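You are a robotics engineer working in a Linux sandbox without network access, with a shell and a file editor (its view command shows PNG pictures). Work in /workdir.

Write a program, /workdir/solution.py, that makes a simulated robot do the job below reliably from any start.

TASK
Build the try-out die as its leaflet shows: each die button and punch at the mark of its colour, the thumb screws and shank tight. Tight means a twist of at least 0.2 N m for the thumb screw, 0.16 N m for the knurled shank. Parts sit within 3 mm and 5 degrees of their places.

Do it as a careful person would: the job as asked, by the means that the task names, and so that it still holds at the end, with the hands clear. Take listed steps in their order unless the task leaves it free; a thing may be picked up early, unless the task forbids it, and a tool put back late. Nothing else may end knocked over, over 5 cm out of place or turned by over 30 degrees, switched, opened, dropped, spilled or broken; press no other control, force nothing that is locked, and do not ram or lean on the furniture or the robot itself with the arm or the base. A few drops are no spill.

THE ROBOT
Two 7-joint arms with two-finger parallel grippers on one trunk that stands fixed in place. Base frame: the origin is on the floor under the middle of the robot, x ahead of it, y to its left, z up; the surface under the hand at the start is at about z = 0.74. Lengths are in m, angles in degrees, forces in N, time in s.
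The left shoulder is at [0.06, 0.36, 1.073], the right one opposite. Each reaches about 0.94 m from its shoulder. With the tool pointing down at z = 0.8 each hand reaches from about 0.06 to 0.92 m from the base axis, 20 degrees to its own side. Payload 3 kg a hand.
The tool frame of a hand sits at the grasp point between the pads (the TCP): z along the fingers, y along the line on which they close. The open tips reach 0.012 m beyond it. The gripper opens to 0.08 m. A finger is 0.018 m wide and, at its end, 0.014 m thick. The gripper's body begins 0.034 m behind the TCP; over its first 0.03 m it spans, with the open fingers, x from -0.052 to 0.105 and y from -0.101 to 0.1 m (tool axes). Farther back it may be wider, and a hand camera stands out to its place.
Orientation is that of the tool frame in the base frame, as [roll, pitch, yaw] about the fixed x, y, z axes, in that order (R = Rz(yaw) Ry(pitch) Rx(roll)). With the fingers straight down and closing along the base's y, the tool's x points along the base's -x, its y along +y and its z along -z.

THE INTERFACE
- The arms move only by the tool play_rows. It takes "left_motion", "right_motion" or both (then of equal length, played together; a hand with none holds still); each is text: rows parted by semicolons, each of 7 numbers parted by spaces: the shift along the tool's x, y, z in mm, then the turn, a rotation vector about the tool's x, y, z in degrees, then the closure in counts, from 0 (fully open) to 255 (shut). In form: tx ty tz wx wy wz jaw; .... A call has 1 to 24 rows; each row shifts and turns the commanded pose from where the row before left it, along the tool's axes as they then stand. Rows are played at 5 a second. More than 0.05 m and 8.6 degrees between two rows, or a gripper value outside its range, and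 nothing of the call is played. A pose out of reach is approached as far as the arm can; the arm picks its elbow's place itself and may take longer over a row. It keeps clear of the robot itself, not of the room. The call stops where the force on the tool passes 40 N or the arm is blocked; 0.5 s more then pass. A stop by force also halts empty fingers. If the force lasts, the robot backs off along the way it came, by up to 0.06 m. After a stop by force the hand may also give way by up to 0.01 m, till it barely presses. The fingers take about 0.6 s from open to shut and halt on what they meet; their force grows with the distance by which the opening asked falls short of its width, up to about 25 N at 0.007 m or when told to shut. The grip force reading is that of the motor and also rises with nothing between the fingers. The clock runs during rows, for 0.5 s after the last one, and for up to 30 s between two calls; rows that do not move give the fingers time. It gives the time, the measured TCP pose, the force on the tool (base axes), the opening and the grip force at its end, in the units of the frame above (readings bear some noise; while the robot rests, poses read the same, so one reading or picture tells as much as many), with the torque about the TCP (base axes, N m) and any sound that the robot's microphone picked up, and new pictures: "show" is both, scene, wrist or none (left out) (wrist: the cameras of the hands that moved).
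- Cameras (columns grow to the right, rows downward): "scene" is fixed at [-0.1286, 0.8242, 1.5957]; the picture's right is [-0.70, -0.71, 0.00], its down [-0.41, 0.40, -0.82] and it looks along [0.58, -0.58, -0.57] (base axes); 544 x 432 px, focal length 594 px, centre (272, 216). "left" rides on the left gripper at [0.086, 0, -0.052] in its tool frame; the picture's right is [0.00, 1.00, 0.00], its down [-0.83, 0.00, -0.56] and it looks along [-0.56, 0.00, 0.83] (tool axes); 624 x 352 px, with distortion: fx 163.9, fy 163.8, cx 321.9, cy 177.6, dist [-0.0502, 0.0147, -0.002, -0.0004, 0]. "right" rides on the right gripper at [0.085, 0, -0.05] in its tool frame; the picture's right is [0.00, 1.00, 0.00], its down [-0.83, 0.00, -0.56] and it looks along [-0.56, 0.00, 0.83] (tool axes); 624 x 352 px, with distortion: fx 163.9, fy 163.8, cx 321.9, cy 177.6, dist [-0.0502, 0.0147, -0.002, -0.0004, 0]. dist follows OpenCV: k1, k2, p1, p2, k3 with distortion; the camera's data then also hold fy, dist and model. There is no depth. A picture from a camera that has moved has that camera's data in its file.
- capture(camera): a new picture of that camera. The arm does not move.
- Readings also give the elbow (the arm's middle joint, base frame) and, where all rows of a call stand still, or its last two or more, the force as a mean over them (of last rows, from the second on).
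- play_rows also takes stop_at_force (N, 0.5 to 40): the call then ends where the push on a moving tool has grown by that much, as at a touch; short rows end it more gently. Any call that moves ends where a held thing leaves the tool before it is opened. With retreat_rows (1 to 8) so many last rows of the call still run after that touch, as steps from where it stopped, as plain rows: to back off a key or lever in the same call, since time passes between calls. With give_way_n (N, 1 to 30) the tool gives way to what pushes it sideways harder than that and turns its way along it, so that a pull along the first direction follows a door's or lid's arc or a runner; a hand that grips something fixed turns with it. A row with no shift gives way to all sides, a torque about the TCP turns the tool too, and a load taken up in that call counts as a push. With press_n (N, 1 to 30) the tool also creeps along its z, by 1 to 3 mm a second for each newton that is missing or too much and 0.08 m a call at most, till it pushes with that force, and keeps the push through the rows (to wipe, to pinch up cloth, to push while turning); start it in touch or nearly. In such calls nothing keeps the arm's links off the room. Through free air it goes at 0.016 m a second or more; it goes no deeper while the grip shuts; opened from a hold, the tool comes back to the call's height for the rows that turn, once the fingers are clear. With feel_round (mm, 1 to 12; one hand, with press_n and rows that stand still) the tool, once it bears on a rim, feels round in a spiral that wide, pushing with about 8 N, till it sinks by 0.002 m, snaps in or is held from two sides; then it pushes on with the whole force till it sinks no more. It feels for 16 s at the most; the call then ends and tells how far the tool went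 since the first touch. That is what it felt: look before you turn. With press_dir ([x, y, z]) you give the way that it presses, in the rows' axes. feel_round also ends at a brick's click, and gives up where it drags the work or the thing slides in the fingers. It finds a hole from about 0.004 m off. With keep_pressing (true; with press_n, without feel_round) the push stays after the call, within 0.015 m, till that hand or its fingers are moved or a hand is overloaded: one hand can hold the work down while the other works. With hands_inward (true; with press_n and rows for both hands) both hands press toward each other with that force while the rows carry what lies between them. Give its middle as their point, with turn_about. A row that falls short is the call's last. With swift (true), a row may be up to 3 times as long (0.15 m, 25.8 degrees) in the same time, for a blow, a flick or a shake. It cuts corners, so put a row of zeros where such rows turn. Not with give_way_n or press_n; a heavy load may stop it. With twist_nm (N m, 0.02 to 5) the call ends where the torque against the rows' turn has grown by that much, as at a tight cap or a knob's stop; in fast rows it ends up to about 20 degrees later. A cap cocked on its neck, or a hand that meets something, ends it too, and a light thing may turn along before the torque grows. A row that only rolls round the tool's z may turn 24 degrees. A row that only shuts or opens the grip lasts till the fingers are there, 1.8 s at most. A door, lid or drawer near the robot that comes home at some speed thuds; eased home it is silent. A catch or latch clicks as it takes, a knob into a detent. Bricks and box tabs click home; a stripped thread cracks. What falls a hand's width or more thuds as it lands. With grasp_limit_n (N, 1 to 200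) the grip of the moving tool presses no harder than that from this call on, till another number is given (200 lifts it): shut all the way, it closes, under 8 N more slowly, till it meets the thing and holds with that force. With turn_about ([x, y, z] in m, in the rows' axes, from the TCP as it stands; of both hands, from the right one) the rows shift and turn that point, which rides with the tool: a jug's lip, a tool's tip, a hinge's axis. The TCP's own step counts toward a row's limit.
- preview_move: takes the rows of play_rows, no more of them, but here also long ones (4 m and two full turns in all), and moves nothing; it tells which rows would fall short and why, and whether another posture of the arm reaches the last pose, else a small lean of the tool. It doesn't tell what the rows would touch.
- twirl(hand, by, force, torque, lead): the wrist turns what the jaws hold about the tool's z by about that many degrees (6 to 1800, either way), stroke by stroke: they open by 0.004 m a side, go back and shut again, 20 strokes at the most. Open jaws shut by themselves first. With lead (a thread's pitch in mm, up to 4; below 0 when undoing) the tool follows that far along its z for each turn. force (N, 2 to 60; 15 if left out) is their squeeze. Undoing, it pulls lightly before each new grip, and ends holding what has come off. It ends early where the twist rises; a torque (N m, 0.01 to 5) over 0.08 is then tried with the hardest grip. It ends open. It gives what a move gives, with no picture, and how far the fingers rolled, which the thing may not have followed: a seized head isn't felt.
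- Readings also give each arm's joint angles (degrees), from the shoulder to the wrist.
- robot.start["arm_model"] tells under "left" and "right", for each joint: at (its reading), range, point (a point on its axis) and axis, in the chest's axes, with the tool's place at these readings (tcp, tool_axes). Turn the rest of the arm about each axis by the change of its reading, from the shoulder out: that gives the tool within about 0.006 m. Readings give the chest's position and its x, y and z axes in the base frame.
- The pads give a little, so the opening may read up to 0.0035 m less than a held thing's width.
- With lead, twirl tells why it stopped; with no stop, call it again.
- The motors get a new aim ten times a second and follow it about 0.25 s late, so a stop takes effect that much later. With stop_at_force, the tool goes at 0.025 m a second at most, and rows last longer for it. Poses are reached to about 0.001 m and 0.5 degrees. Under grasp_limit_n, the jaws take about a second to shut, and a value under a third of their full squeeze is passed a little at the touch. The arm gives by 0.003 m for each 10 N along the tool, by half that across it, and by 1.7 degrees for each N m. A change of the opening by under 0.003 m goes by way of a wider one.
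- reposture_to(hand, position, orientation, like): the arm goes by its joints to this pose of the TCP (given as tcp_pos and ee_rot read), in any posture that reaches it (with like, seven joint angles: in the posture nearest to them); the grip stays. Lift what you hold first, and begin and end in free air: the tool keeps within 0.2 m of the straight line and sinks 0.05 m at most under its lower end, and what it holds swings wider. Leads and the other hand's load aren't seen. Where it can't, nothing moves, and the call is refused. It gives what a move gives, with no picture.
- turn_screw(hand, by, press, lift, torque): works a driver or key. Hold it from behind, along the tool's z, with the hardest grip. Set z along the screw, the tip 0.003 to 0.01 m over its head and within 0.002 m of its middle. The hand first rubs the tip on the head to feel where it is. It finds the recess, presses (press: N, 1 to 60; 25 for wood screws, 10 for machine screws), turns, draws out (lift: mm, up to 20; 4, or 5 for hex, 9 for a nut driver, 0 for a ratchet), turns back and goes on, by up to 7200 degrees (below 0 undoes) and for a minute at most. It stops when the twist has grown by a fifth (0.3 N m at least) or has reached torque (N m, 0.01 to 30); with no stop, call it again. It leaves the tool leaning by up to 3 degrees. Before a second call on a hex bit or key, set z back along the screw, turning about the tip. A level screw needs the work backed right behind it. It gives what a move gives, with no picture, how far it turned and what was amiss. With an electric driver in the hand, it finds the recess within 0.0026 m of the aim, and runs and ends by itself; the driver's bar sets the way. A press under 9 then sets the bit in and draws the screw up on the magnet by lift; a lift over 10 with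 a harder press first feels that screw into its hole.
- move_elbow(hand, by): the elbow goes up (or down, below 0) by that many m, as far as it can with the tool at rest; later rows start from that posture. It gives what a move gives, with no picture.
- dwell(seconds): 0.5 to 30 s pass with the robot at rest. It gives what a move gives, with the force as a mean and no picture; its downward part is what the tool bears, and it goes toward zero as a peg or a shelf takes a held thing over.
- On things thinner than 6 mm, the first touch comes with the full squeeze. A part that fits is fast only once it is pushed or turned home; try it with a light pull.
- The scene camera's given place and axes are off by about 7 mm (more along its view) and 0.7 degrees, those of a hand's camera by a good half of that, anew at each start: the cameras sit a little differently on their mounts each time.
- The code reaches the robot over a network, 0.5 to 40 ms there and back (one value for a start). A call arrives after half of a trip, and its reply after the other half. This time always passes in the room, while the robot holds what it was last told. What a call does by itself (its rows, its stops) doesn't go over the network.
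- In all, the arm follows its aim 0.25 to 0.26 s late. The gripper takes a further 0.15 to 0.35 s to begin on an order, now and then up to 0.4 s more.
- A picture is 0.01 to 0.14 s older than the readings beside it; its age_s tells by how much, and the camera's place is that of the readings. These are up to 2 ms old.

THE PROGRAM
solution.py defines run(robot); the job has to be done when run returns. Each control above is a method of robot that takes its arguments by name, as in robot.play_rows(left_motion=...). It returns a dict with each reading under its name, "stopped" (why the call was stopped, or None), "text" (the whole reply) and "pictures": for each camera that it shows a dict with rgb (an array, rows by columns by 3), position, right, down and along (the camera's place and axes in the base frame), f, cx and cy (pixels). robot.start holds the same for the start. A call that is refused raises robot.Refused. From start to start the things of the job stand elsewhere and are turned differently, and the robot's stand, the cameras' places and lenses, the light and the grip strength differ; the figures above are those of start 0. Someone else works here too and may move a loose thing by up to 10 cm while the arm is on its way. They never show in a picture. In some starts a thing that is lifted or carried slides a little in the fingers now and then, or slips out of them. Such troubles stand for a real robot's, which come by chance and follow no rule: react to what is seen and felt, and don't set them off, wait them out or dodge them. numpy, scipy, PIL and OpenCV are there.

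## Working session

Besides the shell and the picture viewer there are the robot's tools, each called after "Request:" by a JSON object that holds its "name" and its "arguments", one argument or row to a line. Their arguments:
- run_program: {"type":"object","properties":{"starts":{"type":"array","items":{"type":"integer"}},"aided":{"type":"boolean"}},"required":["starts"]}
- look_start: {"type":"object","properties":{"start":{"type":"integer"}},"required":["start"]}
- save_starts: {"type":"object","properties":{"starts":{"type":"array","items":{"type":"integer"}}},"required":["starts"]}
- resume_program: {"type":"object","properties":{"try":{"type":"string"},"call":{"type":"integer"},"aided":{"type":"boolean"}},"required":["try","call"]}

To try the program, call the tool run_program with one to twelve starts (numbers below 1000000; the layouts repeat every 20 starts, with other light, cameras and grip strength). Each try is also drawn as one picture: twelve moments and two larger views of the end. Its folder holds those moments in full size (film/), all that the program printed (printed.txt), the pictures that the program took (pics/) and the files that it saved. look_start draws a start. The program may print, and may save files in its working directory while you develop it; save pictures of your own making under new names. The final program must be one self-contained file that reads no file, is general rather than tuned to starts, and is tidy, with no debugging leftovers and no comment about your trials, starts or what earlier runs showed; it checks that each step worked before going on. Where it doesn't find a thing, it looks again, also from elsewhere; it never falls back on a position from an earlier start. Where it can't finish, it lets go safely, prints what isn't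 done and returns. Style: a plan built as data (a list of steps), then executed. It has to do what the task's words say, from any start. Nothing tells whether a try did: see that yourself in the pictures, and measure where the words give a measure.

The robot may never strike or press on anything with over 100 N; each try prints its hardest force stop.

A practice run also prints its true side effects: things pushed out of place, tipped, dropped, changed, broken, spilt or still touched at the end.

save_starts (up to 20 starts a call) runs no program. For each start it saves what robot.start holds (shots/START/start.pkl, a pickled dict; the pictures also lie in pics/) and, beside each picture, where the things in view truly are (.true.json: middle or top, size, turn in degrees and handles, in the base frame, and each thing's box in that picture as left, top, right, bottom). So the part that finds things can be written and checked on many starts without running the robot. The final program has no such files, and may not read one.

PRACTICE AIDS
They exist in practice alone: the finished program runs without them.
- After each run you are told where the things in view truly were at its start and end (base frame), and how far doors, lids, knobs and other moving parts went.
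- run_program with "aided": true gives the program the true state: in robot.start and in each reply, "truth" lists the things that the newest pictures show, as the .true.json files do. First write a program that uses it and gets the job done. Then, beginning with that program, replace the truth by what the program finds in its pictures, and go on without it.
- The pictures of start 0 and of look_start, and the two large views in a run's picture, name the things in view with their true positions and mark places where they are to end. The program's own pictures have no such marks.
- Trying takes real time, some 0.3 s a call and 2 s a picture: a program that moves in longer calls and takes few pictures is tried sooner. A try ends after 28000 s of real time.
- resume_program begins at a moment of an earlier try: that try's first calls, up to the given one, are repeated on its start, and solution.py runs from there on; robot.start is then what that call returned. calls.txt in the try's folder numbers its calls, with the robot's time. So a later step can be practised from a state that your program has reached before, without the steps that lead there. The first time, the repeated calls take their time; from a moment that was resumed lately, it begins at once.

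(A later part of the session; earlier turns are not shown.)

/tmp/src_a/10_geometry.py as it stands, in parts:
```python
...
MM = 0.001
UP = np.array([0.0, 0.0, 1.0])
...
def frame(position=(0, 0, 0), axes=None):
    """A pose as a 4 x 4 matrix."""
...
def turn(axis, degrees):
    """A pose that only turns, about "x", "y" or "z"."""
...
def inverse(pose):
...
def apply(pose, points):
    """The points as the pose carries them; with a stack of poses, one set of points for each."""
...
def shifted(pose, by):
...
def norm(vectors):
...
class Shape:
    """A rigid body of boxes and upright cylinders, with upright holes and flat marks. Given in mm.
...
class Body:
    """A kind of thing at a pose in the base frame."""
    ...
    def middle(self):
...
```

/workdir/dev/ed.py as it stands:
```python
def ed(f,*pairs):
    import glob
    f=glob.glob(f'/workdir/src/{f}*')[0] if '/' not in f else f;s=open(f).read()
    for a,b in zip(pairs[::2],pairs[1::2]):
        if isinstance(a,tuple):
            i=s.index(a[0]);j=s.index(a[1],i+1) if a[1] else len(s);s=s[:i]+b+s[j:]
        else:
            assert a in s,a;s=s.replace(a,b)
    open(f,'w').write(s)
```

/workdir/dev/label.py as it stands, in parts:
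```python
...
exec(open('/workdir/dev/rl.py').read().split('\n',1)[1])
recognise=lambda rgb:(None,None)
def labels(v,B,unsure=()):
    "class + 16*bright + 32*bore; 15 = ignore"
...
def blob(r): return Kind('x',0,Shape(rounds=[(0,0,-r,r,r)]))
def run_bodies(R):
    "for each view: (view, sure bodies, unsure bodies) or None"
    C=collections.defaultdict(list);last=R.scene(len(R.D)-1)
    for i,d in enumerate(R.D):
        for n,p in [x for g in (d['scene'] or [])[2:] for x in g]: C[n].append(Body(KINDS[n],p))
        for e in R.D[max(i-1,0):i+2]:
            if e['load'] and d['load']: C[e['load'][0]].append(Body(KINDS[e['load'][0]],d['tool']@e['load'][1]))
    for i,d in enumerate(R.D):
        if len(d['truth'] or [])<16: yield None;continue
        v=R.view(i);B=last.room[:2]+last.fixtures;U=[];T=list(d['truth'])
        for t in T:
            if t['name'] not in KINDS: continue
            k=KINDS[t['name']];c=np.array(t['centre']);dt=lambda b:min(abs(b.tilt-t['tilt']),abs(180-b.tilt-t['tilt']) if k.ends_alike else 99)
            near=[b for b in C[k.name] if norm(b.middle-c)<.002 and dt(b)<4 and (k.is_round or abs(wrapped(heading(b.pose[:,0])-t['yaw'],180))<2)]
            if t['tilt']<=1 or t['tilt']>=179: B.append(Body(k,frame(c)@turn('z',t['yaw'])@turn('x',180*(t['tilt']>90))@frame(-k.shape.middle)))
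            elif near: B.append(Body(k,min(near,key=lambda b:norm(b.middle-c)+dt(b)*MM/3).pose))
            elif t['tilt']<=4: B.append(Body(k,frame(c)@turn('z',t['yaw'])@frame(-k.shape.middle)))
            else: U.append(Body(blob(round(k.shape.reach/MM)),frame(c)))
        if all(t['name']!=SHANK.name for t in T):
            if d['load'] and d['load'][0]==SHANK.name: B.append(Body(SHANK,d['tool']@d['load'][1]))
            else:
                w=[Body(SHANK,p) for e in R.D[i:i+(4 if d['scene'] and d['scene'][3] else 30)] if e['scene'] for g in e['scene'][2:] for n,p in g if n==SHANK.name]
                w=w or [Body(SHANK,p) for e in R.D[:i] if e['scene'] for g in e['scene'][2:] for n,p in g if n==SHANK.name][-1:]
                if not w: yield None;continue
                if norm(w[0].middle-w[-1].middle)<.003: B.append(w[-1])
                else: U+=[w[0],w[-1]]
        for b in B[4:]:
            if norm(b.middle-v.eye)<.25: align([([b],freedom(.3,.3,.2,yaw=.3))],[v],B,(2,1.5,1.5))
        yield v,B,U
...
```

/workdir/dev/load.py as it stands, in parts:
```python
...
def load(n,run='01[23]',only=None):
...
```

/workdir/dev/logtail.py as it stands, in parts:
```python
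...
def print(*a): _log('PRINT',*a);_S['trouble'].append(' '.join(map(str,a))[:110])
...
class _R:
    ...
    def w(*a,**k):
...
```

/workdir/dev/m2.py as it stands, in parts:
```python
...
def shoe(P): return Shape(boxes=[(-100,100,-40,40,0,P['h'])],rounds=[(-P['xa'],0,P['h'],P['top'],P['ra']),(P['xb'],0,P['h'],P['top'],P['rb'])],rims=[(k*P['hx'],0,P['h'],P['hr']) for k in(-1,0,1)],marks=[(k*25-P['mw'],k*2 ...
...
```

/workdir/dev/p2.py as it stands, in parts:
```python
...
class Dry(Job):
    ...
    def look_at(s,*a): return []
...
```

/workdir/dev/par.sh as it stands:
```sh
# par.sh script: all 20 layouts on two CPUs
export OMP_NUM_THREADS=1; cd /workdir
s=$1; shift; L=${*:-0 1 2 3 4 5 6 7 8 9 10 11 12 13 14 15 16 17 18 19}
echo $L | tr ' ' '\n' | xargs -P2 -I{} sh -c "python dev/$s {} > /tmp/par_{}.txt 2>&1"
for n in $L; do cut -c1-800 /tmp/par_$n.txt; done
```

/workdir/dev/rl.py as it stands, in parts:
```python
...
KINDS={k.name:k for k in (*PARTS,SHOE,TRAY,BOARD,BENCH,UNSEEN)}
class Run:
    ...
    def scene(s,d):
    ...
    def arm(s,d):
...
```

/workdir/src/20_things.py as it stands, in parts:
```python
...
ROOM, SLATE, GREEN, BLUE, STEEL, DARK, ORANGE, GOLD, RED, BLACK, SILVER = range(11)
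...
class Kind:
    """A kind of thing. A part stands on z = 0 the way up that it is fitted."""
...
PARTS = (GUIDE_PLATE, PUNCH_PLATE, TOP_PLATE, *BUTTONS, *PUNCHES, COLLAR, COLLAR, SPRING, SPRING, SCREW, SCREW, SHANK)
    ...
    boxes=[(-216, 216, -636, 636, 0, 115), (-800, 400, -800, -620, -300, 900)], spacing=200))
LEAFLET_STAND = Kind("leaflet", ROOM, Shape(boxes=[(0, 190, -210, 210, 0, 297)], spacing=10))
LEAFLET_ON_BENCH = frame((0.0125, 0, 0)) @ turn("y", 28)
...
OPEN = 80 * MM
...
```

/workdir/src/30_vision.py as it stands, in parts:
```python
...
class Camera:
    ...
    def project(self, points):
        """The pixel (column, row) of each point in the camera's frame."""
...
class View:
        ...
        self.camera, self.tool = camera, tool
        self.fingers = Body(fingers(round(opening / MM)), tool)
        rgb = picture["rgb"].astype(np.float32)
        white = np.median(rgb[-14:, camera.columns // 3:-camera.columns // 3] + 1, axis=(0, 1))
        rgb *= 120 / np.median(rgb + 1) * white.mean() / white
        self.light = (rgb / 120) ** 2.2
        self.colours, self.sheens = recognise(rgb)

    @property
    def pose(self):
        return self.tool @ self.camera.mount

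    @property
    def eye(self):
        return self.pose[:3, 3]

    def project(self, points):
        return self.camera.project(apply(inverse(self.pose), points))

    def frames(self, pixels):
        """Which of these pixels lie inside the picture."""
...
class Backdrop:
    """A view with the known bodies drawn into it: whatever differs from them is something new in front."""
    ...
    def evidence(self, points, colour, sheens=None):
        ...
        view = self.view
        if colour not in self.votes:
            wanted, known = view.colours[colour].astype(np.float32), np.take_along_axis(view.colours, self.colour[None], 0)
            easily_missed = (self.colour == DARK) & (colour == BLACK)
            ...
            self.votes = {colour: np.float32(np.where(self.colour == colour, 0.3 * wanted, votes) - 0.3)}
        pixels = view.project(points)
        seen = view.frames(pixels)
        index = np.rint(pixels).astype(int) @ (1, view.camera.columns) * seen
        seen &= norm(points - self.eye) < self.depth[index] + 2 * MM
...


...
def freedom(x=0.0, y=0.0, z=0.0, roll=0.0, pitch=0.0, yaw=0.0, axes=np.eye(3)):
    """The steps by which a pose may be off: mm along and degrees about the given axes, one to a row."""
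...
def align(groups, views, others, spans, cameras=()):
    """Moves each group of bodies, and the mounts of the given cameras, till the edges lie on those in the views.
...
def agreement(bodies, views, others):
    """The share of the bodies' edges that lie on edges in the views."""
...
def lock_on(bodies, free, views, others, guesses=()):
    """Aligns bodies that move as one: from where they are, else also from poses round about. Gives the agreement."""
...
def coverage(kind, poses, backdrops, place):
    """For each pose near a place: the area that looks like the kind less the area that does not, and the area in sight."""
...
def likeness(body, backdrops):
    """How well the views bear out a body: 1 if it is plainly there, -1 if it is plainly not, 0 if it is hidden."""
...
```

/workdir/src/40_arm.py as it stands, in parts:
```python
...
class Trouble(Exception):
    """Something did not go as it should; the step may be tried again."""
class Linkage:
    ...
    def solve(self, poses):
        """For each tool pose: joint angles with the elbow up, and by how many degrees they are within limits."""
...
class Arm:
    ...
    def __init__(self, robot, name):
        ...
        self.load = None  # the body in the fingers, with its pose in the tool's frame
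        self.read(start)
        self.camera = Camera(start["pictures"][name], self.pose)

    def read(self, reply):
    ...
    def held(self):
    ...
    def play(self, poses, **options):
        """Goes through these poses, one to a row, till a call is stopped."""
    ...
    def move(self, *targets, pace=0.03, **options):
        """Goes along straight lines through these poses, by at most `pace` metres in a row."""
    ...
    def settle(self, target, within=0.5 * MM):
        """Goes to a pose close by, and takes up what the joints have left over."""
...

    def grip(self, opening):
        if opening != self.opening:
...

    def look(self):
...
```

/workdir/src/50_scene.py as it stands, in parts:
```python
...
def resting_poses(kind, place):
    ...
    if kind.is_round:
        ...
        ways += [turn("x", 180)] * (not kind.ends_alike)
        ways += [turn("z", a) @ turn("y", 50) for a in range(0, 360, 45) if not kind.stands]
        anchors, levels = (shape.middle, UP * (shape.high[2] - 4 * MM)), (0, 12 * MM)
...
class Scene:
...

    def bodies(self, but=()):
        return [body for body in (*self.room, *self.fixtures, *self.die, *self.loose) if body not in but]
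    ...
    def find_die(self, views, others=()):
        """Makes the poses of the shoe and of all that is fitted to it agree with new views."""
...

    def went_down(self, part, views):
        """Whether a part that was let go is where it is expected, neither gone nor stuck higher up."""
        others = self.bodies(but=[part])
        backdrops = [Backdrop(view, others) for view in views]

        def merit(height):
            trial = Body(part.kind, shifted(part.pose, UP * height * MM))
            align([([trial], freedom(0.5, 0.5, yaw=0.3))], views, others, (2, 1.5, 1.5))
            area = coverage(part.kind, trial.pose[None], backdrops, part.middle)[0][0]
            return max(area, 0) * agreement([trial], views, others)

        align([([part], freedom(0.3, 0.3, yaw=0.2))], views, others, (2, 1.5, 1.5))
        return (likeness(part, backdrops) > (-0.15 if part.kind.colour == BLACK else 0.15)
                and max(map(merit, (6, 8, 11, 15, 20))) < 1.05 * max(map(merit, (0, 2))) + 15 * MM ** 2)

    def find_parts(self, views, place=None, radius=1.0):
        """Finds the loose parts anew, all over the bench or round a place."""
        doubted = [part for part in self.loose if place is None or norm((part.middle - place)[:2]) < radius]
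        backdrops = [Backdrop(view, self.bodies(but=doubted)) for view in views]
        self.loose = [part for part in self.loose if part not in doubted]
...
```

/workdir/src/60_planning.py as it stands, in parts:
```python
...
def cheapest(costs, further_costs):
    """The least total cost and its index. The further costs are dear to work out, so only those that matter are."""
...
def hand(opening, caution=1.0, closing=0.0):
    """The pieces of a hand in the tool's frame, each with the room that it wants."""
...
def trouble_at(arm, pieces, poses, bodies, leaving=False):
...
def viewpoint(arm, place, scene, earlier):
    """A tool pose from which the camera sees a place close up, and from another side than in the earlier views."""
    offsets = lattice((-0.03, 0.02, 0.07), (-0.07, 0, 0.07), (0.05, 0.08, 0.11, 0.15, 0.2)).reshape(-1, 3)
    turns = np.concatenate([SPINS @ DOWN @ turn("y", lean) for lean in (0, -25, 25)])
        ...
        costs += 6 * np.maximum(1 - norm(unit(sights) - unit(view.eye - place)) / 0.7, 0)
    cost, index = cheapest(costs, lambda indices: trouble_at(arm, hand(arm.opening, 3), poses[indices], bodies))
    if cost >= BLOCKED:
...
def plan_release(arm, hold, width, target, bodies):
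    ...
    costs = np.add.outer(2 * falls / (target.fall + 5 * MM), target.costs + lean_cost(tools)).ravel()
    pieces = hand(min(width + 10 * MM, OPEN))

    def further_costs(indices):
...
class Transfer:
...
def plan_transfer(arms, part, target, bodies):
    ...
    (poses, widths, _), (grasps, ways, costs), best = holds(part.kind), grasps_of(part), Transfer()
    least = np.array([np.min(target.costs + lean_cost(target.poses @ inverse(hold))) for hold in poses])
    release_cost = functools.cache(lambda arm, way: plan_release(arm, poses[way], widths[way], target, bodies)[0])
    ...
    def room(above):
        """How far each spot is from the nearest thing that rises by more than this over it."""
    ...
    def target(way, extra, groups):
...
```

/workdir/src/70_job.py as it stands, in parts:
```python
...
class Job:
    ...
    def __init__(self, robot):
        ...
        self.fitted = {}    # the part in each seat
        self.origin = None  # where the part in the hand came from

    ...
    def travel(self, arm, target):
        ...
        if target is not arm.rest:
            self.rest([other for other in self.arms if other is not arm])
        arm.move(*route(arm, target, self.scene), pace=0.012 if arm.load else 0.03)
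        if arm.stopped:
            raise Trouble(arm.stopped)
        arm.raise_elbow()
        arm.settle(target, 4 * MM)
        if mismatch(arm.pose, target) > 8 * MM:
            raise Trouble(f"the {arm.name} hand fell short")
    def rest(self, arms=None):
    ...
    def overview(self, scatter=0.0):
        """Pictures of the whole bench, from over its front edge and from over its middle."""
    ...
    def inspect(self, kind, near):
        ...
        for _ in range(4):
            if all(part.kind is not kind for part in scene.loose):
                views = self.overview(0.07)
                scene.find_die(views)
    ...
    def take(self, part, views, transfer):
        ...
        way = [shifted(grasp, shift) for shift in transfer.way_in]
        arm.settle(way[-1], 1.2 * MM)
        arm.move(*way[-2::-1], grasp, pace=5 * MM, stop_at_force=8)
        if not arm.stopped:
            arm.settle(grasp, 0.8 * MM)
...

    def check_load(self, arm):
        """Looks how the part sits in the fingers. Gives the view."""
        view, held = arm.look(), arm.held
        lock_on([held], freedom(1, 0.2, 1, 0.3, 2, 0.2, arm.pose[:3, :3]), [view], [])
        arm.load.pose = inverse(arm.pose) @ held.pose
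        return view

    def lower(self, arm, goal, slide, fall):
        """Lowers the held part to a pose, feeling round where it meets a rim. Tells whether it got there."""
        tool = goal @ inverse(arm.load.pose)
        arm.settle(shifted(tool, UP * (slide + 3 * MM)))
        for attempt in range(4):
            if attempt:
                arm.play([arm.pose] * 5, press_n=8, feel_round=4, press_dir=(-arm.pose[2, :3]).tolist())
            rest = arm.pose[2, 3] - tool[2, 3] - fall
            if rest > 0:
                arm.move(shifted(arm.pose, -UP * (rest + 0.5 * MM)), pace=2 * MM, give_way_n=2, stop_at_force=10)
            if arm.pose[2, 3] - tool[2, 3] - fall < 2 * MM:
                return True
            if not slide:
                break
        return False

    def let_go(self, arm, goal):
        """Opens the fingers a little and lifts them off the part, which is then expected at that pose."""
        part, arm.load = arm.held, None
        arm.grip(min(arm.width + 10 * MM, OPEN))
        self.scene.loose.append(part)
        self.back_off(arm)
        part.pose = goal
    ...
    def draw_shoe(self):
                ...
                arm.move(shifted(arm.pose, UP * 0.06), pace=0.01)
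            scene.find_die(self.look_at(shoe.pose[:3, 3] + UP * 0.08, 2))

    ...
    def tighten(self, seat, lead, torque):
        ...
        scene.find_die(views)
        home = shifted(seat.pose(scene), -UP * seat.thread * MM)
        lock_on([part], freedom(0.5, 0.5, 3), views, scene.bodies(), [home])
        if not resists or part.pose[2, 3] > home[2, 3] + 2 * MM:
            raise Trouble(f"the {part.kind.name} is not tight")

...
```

```bash
cd /workdir; export OMP_NUM_THREADS=1; cat > /tmp/e.py <<'E'
from ed import ed
ed('30',("            wanted, known = view.colours[colour]","        pixels = view.project(points)\n        seen = view.frames(pixels)\n        index"),
'''            wanted, known = np.float32([view.colours[colour], np.take_along_axis(view.colours, self.colour[None], 0)[0]])
            if colour == BLACK:  # it is easily taken for the dark plate
                wanted += view.colours[DARK] * np.where(self.colour == DARK, 0.23, 0.7)
                known[self.colour == DARK] = 0
            self.votes = {colour: np.where(self.colour == colour, 0.3 * wanted, 1.3 * wanted - 0.7 * known) - 0.3}
''')
ed('20','LEAFLET_STAND =','''CLUTTER = Kind("where a loose part may stand", ROOM, Shape(boxes=[(-216, 216, -636, 636, 0, 72)], spacing=200))
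LEAFLET_STAND =''')
ed('40',"        self.read(start)\n","        self.snags = []   # the grasps that have failed\n        self.read(start)\n",
"    def grip(self","""    def untwist(self):
        \"\"\"At rest, brings the joints back to the posture that the plans take them to have.\"\"\"
        angles = Rotation.from_matrix(self.rest[:3, :3]).as_euler("xyz", degrees=True)
        self.read(self.robot.reposture_to(hand=self.name, position=self.rest[:3, 3].tolist(), orientation=angles.tolist(),
                                          like=self.linkage.solve([self.rest])[0][0].tolist()))

    def grip(self""")
ed('50','''[turn("z", a) @ turn("y", 50) for a in range(0, 360, 45) if not kind.stands]''','''[turn("z", a) @ turn("y", lean) for a in range(0, 360, 45) for lean in (50, 120) if not kind.stands]''',
("    def went_down(","    def find_parts"),
'''    def went_down(self, part, views):
        """Whether a part is where it is expected: neither gone, nor cocked, nor stuck higher up."""
        others = self.bodies(but=[part])
        backdrops = [Backdrop(view, others) for view in views]

        def merit(change):
            trial = Body(part.kind, part.pose @ change)
            align([([trial], freedom(0.15, 0.15, yaw=0.2))], views, others, (2, 1.5, 1.5))
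            area = coverage(part.kind, trial.pose[None], backdrops, part.middle)[0][0]
            return max(area, 0) * agreement([trial], views, others)

        right = [frame(UP * height * MM) for height in (0, 1, 2)]
        wrong = [frame(UP * height * MM) for height in (5, 8, 11, 15, 20)]
        wrong += [frame(UP * 2 * MM) @ turn("z", a) @ turn("y", 16) for a in range(0, 360, 30) if part.kind.is_round]
        is_down = max(map(merit, wrong)) < 1.05 * max(map(merit, right)) + 10 * MM ** 2
        align([([part], freedom(0.3, 0.3, yaw=0.2))], views, others, (2, 1.5, 1.5))
        return is_down and likeness(part, backdrops) > (-0.15 if part.kind.colour == BLACK else 0.15)

''')
ed('60',"    cost, index = cheapest(costs, lambda indices: trouble_at(arm, hand(arm.opening, 3), poses[indices], bodies))",
"    bodies.insert(0, Body(CLUTTER, scene.bench.pose))\n    cost, index = cheapest(costs, lambda indices: trouble_at(arm, hand(arm.opening, 3), poses[indices], bodies))",
"(0.05, 0.08, 0.11, 0.15, 0.2)","(0.05, 0.07, 0.09, 0.115, 0.15, 0.2)",
"    pieces = hand(min(width + 10 * MM, OPEN))\n","    pieces = hand(width + 10 * MM, 1, 9 * MM)\n",
"    least = np.array([np.min(target.costs","    for snag in (snag for arm in arms for snag in arm.snags):\n        costs += 8 * np.maximum(1 - norm(((grasps - snag) * (0.5, 0.5, 0.5, 20)).reshape(-1, 16)), 0)\n    least = np.array([np.min(target.costs")
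ed('70',"            self.rest([other for other in self.arms if other is not arm])\n",
"""            self.rest([other for other in self.arms if other is not arm])
            if abs(arm.joints[2]) > 75 and not arm.load:
                with contextlib.suppress(Trouble):
                    self.rest([arm])
                if arm.pose[2, 3] > arm.rest[2, 3] - 0.08:
                    arm.untwist()
""",
"        self.origin = None ","        self.sought = 0     # how many parts were still missing after the last search\n        self.origin = None ",
("            if all(part.kind is not kind for part in scene.loose):\n","            known = "),
"""            self.sought = min(self.sought, scene.missing)
            if scene.missing > self.sought or all(part.kind is not kind for part in scene.loose):
                views = self.overview(0.07)
                scene.find_die(views)
                scene.find_parts(views)
                self.sought = scene.missing
""",
"        arm.settle(way[-1], 1.2 * MM)\n","        arm.settle(way[-1], 1.2 * MM)\n        arm.snags.append(grasp)\n",
"        if arm.stopped:\n            raise Trouble(arm.stopped)\n        self.check_load(arm)\n","        if arm.stopped:\n            raise Trouble(arm.stopped)\n        arm.snags.pop()\n        self.check_load(arm)\n",
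("    def check_load(","    def let_go"),
'''    def check_load(self, arm):
        """Looks whether the part has slid in the fingers, and if so how it sits now. Gives the view."""
        view, seen = arm.look(), arm.held
        lock_on([seen], freedom(1, 0.2, 1, 0.3, 2, 0.2, arm.pose[:3, :3]), [view], [],
                [shifted(seen.pose, arm.pose[:3, 0] * run * MM) for run in (-12, -8, -4, 4, 8, 12)])
        ends = [seen.shape.low * UP, seen.shape.high * UP] if seen.kind.is_round else [seen.shape.low, seen.shape.high]
        if norm(apply(seen.pose, ends) - apply(arm.held.pose, ends)).max() > 2.5 * MM:
            arm.load.pose = inverse(arm.pose) @ seen.pose
        return view

    def lower(self, arm, goal, slide, fall):
        """Lowers the held part to a pose, feeling round where it stays on a rim. Tells whether it got there."""
        tool = shifted(goal @ inverse(arm.load.pose), UP * fall)
        arm.settle(shifted(tool, UP * (slide - fall + 3 * MM)))
        aim, searches = tool, 0
        while searches < 3:
            height = arm.pose[2, 3]
            arm.move(shifted(aim, UP * (tool[2, 3] - aim[2, 3] - 0.5 * MM)), pace=2 * MM, give_way_n=2, stop_at_force=10)
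            if arm.pose[2, 3] < tool[2, 3] + 2 * MM:
                return True
            if not slide:
                break
            if arm.pose[2, 3] > height - MM:
                searches += 1
                arm.play([arm.pose] * 5, press_n=8, feel_round=4, press_dir=(-arm.pose[2, :3]).tolist())
            aim = arm.pose
        return False

''',
("        home = shifted(seat.pose(scene)","            raise Trouble(f\"the {part.kind.name} is not tight"),
"""        before, part.pose = part.pose, shifted(seat.pose(scene), -UP * seat.thread * MM)
        if not resists or not scene.went_down(part, views):
            lock_on([part], freedom(0.5, 0.5, 3), views, scene.bodies(), [before])
""",
"self.look_at(shoe.pose[:3, 3] + UP * 0.08, 2)","self.look_at(shoe.sight)")
ed('50',"    def bodies(self",'''    @property
    def missing(self):
        """How many parts have not been found."""
        return (collections.Counter(PARTS) - collections.Counter(body.kind for body in self.die + self.loose)).total()

    def bodies(self''')
ed('dev/label.py',"            else: U.append(Body(blob(","""            elif k.is_round and not (d['load'] and d['load'][0]==k.name) and (b:=fitted(R,k,t)): B.append(Body(k,b.pose))
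            else: U.append(Body(blob(""",
"def run_bodies","""FIT={}
def fitted(R,k,t):
    key=(k.name,*t['centre'],t['tilt']);c=np.array(t['centre'])
    if key not in FIT:
        I=[i for i,d in enumerate(R.D) if any(s['name']==k.name and s['centre']==t['centre'] for s in d['truth'] or [])];I=sorted(I,key=lambda i:norm(R.D[i]['tool'][:3,3]-c))[:6];V=[R.view(i) for i in I];sc=R.scene(len(R.D)-1);O=sc.room[:2]+sc.fixtures;D=[Backdrop(v,O) for v in V]
        P=np.array([frame(c)@turn('z',a)@turn('y',t['tilt'])@frame(-k.shape.middle) for a in range(0,360,3)]);s=coverage(k,P,D,c)[0];b=max((Body(k,P[j]) for j in np.argsort(-s)[:16]),key=lambda b:agreement([b],V,O))
        a,l=agreement([b],V,O),likeness(b,D);FIT[key]=b if a>.3 and l>.15 else None;print(' fit',key,len(I),'%.2f %.2f'%(a,l))
    return FIT[key]
def run_bodies""","recognise=lambda rgb:(None,None)\n","")
E
PYTHONPATH=dev python /tmp/e.py; cat > dev/t12.py <<'E'
# replays went_down
exec(open('/workdir/dev/rl.py').read())
import re,builtins
for n in sys.argv[1:]:
    r,s=n.split('_');R=Run(r,s);V=[];o=[];M=[];t0=time.process_time()
    def max(*a,**k):
        x=builtins.max(*a,**k)
        if isinstance(a[0],map): M.append(x*1e6)
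        return x
    for l in open(f'/workdir/runs/{int(r):03d}_start{s}/log.txt'):
        if m:=re.search(r'\. view (\d+)',l): V.append(int(m[1]))
        if m:=re.search(r'went_down (\w+) ([a-z ]+) \[(.*?)\] y(\S+)',l):
            sc=R.scene(V[-1]);k=KINDS[m[2]];p=min((b for b in sc.loose+sc.die if b.kind is k),key=lambda b:norm(b.pose[:3,3]-np.array(m[3].split(),float)*MM));p.pose=frame(p.middle-UP*k.shape.middle[2])@turn('z',float(m[4]));views=[R.view(i) for i in V[-3:]]
            ok=sc.went_down(p,views);o.append(f"{''.join(w[0] for w in k.name.split())} {M[-2]:.0f}/{M[-1]:.0f}"+('' if ok else ' NO'))
    print(n,'%.0fs'%(time.process_time()-t0),' | '.join(o))
E
sh dev/par.sh t12.py 17_22 17_23 17_25 17_27 17_28 17_29;  sh dev/par.sh label.py 17_30 17_23 16_21
```

```text
17_22 18s gdb 41/149 | bdb 52/117 | sdb 55/124 | bc 80/144 | bc 52/118 | gp 999/2610 | ds 76/99 | ds 117/185 | pp 1095/2874 | gp 42/138 | bp 32/23 | sp 49/81 | tp 768/2361 | ts 142/267 | ts 167/243 | ks 221/299
17_23 15s gdb 61/140 | bdb 58/134 | sdb 34/97 | bc 64/127 | bc 58/154 | gp 1235/2869 | ds 99/133 | ds 116/179 | pp 1356/2734 | gp 61/132 | bp 41/77 | sp 43/91 | tp 1048/2421 | ts 157/276
17_25 13s gdb 40/153 | bdb 66/100 | sdb 71/135 | bc 61/148 | bc 56/119 | gp 804/2533 | ds 105/152 | ds 96/146 | pp 738/2538 | gp 72/112 | bp 30/44 | sp 59/70
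17_27 13s gdb 38/129 | bdb 40/110 | sdb 56/34 NO | bc 48/107 | bc 54/128 | gp 1107/2435 | ds 101/160 | ds 90/144 | pp 1195/3088 | gp 39/87 | bp 61/76 | sp 47/87
17_28 18s gdb 35/146 | bdb 75/124 | sdb 59/124 | bc 77/154 | bc 81/168 | gp 667/1797 | ds 98/136 | ds 104/130 | pp 618/2412 | gp 59/139 | bp 90/129 | sp 59/107 | tp 888/2568 | ts 170/248 | ts 159/245 | ks 257/363
17_29 13s gdb 39/143 | bdb 46/152 | sdb 56/121 | bc 71/134 | bc 56/139 | gp 652/1805 | ds 114/168 | ds 101/148 | pp 604/2250 | gp 63/142 | bp 59/92 | sp 61/105
17_30 109 109
 fit ('thumb screw', 0.456, -0.585, 0.76, 114) 6 0.55 0.43
17_23 265 265
16_21 62 62
```

```bash
cd /workdir && wc -l src/*.py && cat dev/mk.sh && cat dev/extra.py && cat dev/logtail.py && ls runs | tail -30 && ps aux | grep python | head
```

```text
   280 src/10_geometry.py
    95 src/20_things.py
   308 src/30_vision.py
   134 src/40_arm.py
   208 src/50_scene.py
   419 src/60_planning.py
   403 src/70_job.py
   316 src/90_network.py
  2163 total
cd /workdir; cat src/*.py dev/logtail.py "$@" > solution.py; python -m py_compile solution.py


# ---- dev only: more pictures for training
_fit=Job.fit
def _f(s,seat):
    _fit(s,seat)
    if seat.kind in PUNCHES[1:]:
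        with contextlib.suppress(Trouble): s.look_at(s.fitted[SEATS[10]].sight,7 if seat.kind is PUNCHES[1] else 3)
PLAN=[st._replace(action=_f) if st.action is _fit else st for st in PLAN]


# ---- dev logging
import pickle as _pk,time as _tm,traceback as _tb,builtins as _bi
np.set_printoptions(precision=2,suppress=True,linewidth=200)
_L=open('log.txt','w');_V=open('views.pkl','wb');_S=dict(t=0,n=0,depth=0,truth=[],job=None,last=None,trouble=[])
def _log(*a): _bi.print('%6.1f'%_S['t'],'  '*_S['depth'],*a,file=_L,flush=True)
def print(*a): _log('PRINT',*a);_S['trouble'].append(' '.join(map(str,a))[:110])
def _pr(p): return '%s y%.1f t%.1f'%((p[:3,3]*1000).round(1),heading(p[:,0]),angle_between(p[:3,2],UP))
def _err(b):
    c=[t for t in _S['truth'] if t['name']==b.kind.name]
    if not c: return f'{b.kind.name} {_pr(b.pose)}'
    t=min(c,key=lambda t:norm(b.middle-t['centre']));return f"{b.kind.name} {_pr(b.pose)} err {((b.middle-t['centre'])/MM).round(1)} trueT {t['tilt']}"
class _R:
    def __init__(s,r): s.r=r;s.start=r.start;s.Refused=r.Refused
    def __getattr__(s,n):
        def f(**k):
            r=getattr(s.r,n)(**k);_S['t']=r.get('t',_S['t'])
            if n=='capture':
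                a=next(a for a in _S['job'].arms if a.name==k['camera']);p=dict(r['pictures'][a.name]);p['rgb']=cv2.imencode('.png',p['rgb'])[1];_S['truth']=r.get('truth') or [];sc=_S['job'].scene
                _pk.dump(dict(arm=a.name,pic=p,tool=a.pose,width=a.width,truth=r.get('truth'),joints=a.joints,t=_S['t'],mount=a.camera.mount,load=a.load and (a.load.kind.name,a.load.pose),
                  scene=sc and [[(b.kind.name,b.pose) for b in g] for g in ([sc.bench],sc.fixtures,sc.die,sc.loose)]),_V);_V.flush();_log('. view',_S['n']);_S['n']+=1
            elif n!='dwell':
                h=k.get('hand') or ('left' if 'left_motion' in k else 'right');o={a:b for a,b in k.items() if 'motion' not in a and a not in('hand','press_dir')};x=[l for l in r['text'].split('\n') if l and not l.startswith(('t:','left_','right_','chest','left joints','right joints','stops so'))]
                _log('.',n[:5],h[0],k.get(h+'_motion','').count(';')+1,*[f'{a[:5]}={b}' for a,b in o.items()],(np.array(r[h+'_tcp_pos'])*1000).round(1),'F',r[h+'_wrist_force'],'w',round(r[h+'_grip_width']*1000,1),*([np.round(r[h+'_joint angles'])] if not o else []),*(['!!']+x if x else []))
            return r
        return f
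def _wrap(owner,name,post=None):
    g=globals();f=g[name] if owner is None else getattr(owner,name)
    def w(*a,**k):
        t=_tm.process_time()
        if not post: _log(name,*[x.kind.name for x in a if hasattr(x,'kind')])
        _S['depth']+=1
        try: r=f(*a,**k)
        finally: _S['depth']-=1
        if post: _log(name,post(r,*a),'(%.1fs)'%(_tm.process_time()-t))
        return r
    if owner is None: g[name]=w
    else: setattr(owner,name,w)
for _n in 'take put let_go recover overview push'.split():
    if hasattr(Job,_n): _wrap(Job,_n)
_wrap(None,'plan_transfer',lambda T,arms,p,*a:_err(p)+(' BLOCKED' if T.cost>=BLOCKED else f' {T.arm.name} cost {T.cost:.1f} lean {angle_between(T.grasp[:3,2],-UP):.0f} hold {_pr(T.hold)} out {(np.array(T.way_out[-1])/MM).round()}'))
_wrap(None,'plan_push',lambda T,*a:f'{T.cost:.1f}'+(f' {_pr(T.grasp)} {(T.way_out[0]/MM).round()}' if T.arm and T.cost<99 else ''))
_wrap(Scene,'confirm_die',lambda r,s,*a:_err(s.die[0]))
_wrap(None,'plan_drag',lambda r,*a:r)
_wrap(None,'plan_release',lambda r,*a:'cost %.1f fall %.0f'%(r[0],r[2]/MM)) if 0 else 0
_wrap(Scene,'find_die',lambda r,s,*a:_err(s.die[0]))
_wrap(Scene,'find_parts',lambda r,s,*a:'missing '+str([k.name for k in (collections.Counter(PARTS)-collections.Counter(b.kind for b in s.die+s.loose)).elements()]))
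_wrap(Job,'check_load',lambda r,j,a,*x:_err(Body(a.load.kind,a.pose@a.load.pose))+' hold '+_pr(a.load.pose))
_wrap(Scene,'went_down',lambda r,s,p,v:f'{r} {_err(p)}')
_wrap(Job,'lower',lambda r,*a:r)
_wrap(Seat,'holds',lambda r,seat,p,sc:f'{r} {_err(p)} off {((p.middle-apply(seat.pose(sc),p.shape.middle))/MM).round(1)}')
_wrap(None,'lock_on',lambda r,b,*a:'%s %.2f'%(b[0].kind.name,r))
def _state(a,**k):
    sc=_S['job'].scene;return dict(arm=a.name,tool=a.pose,width=a.width,opening=a.opening,joints=a.joints,t=_S['t'],load=a.load and (a.load.kind.name,a.load.pose),scene=sc and [[(b.kind.name,b.pose) for b in g] for g in ([sc.bench],sc.fixtures,sc.die,sc.loose)],**k)
_route=route
def route(a,tg,sc):
    try: return _route(a,tg,sc)
    except Trouble: _pk.dump(_state(a,target=tg),_V);raise
_att=Job.attempt
def _a(s,step):
    _log('STEP',step.name,'cpu %.0f'%_tm.process_time());return _att(s,step)
Job.attempt=_a
_init=Job.__init__
def _i(s,r): _S['job']=s;_init(s,r)
Job.__init__=_i
_run=run
def run(robot):
    _pk.dump(dict(robot.start),_V);t=_tm.process_time()
    try: _run(_R(robot))
    except Exception: _log(_tb.format_exc());_S['trouble'].append('CRASH '+_tb.format_exc()[-150:])
    _bi.print('cpu %.0f'%(_tm.process_time()-t),len(_S['trouble']),[x[:60] for x in _S['trouble'][-2:]])
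012_start8
012_start9
013_start12
013_start13
013_start14
013_start15
013_start16
013_start17
013_start18
013_start19
014_start20
014_start32
014_start35
015_start24
015_start32
015_start35
015_start40
016_start21
016_start26
016_start31
016_start34
016_start38
016_start39
017_start22
017_start23
017_start25
017_start27
017_start28
017_start29
017_start30
agent     7484  0.0  0.0   4320  2608 ?        S    20:30   0:00 grep python
```

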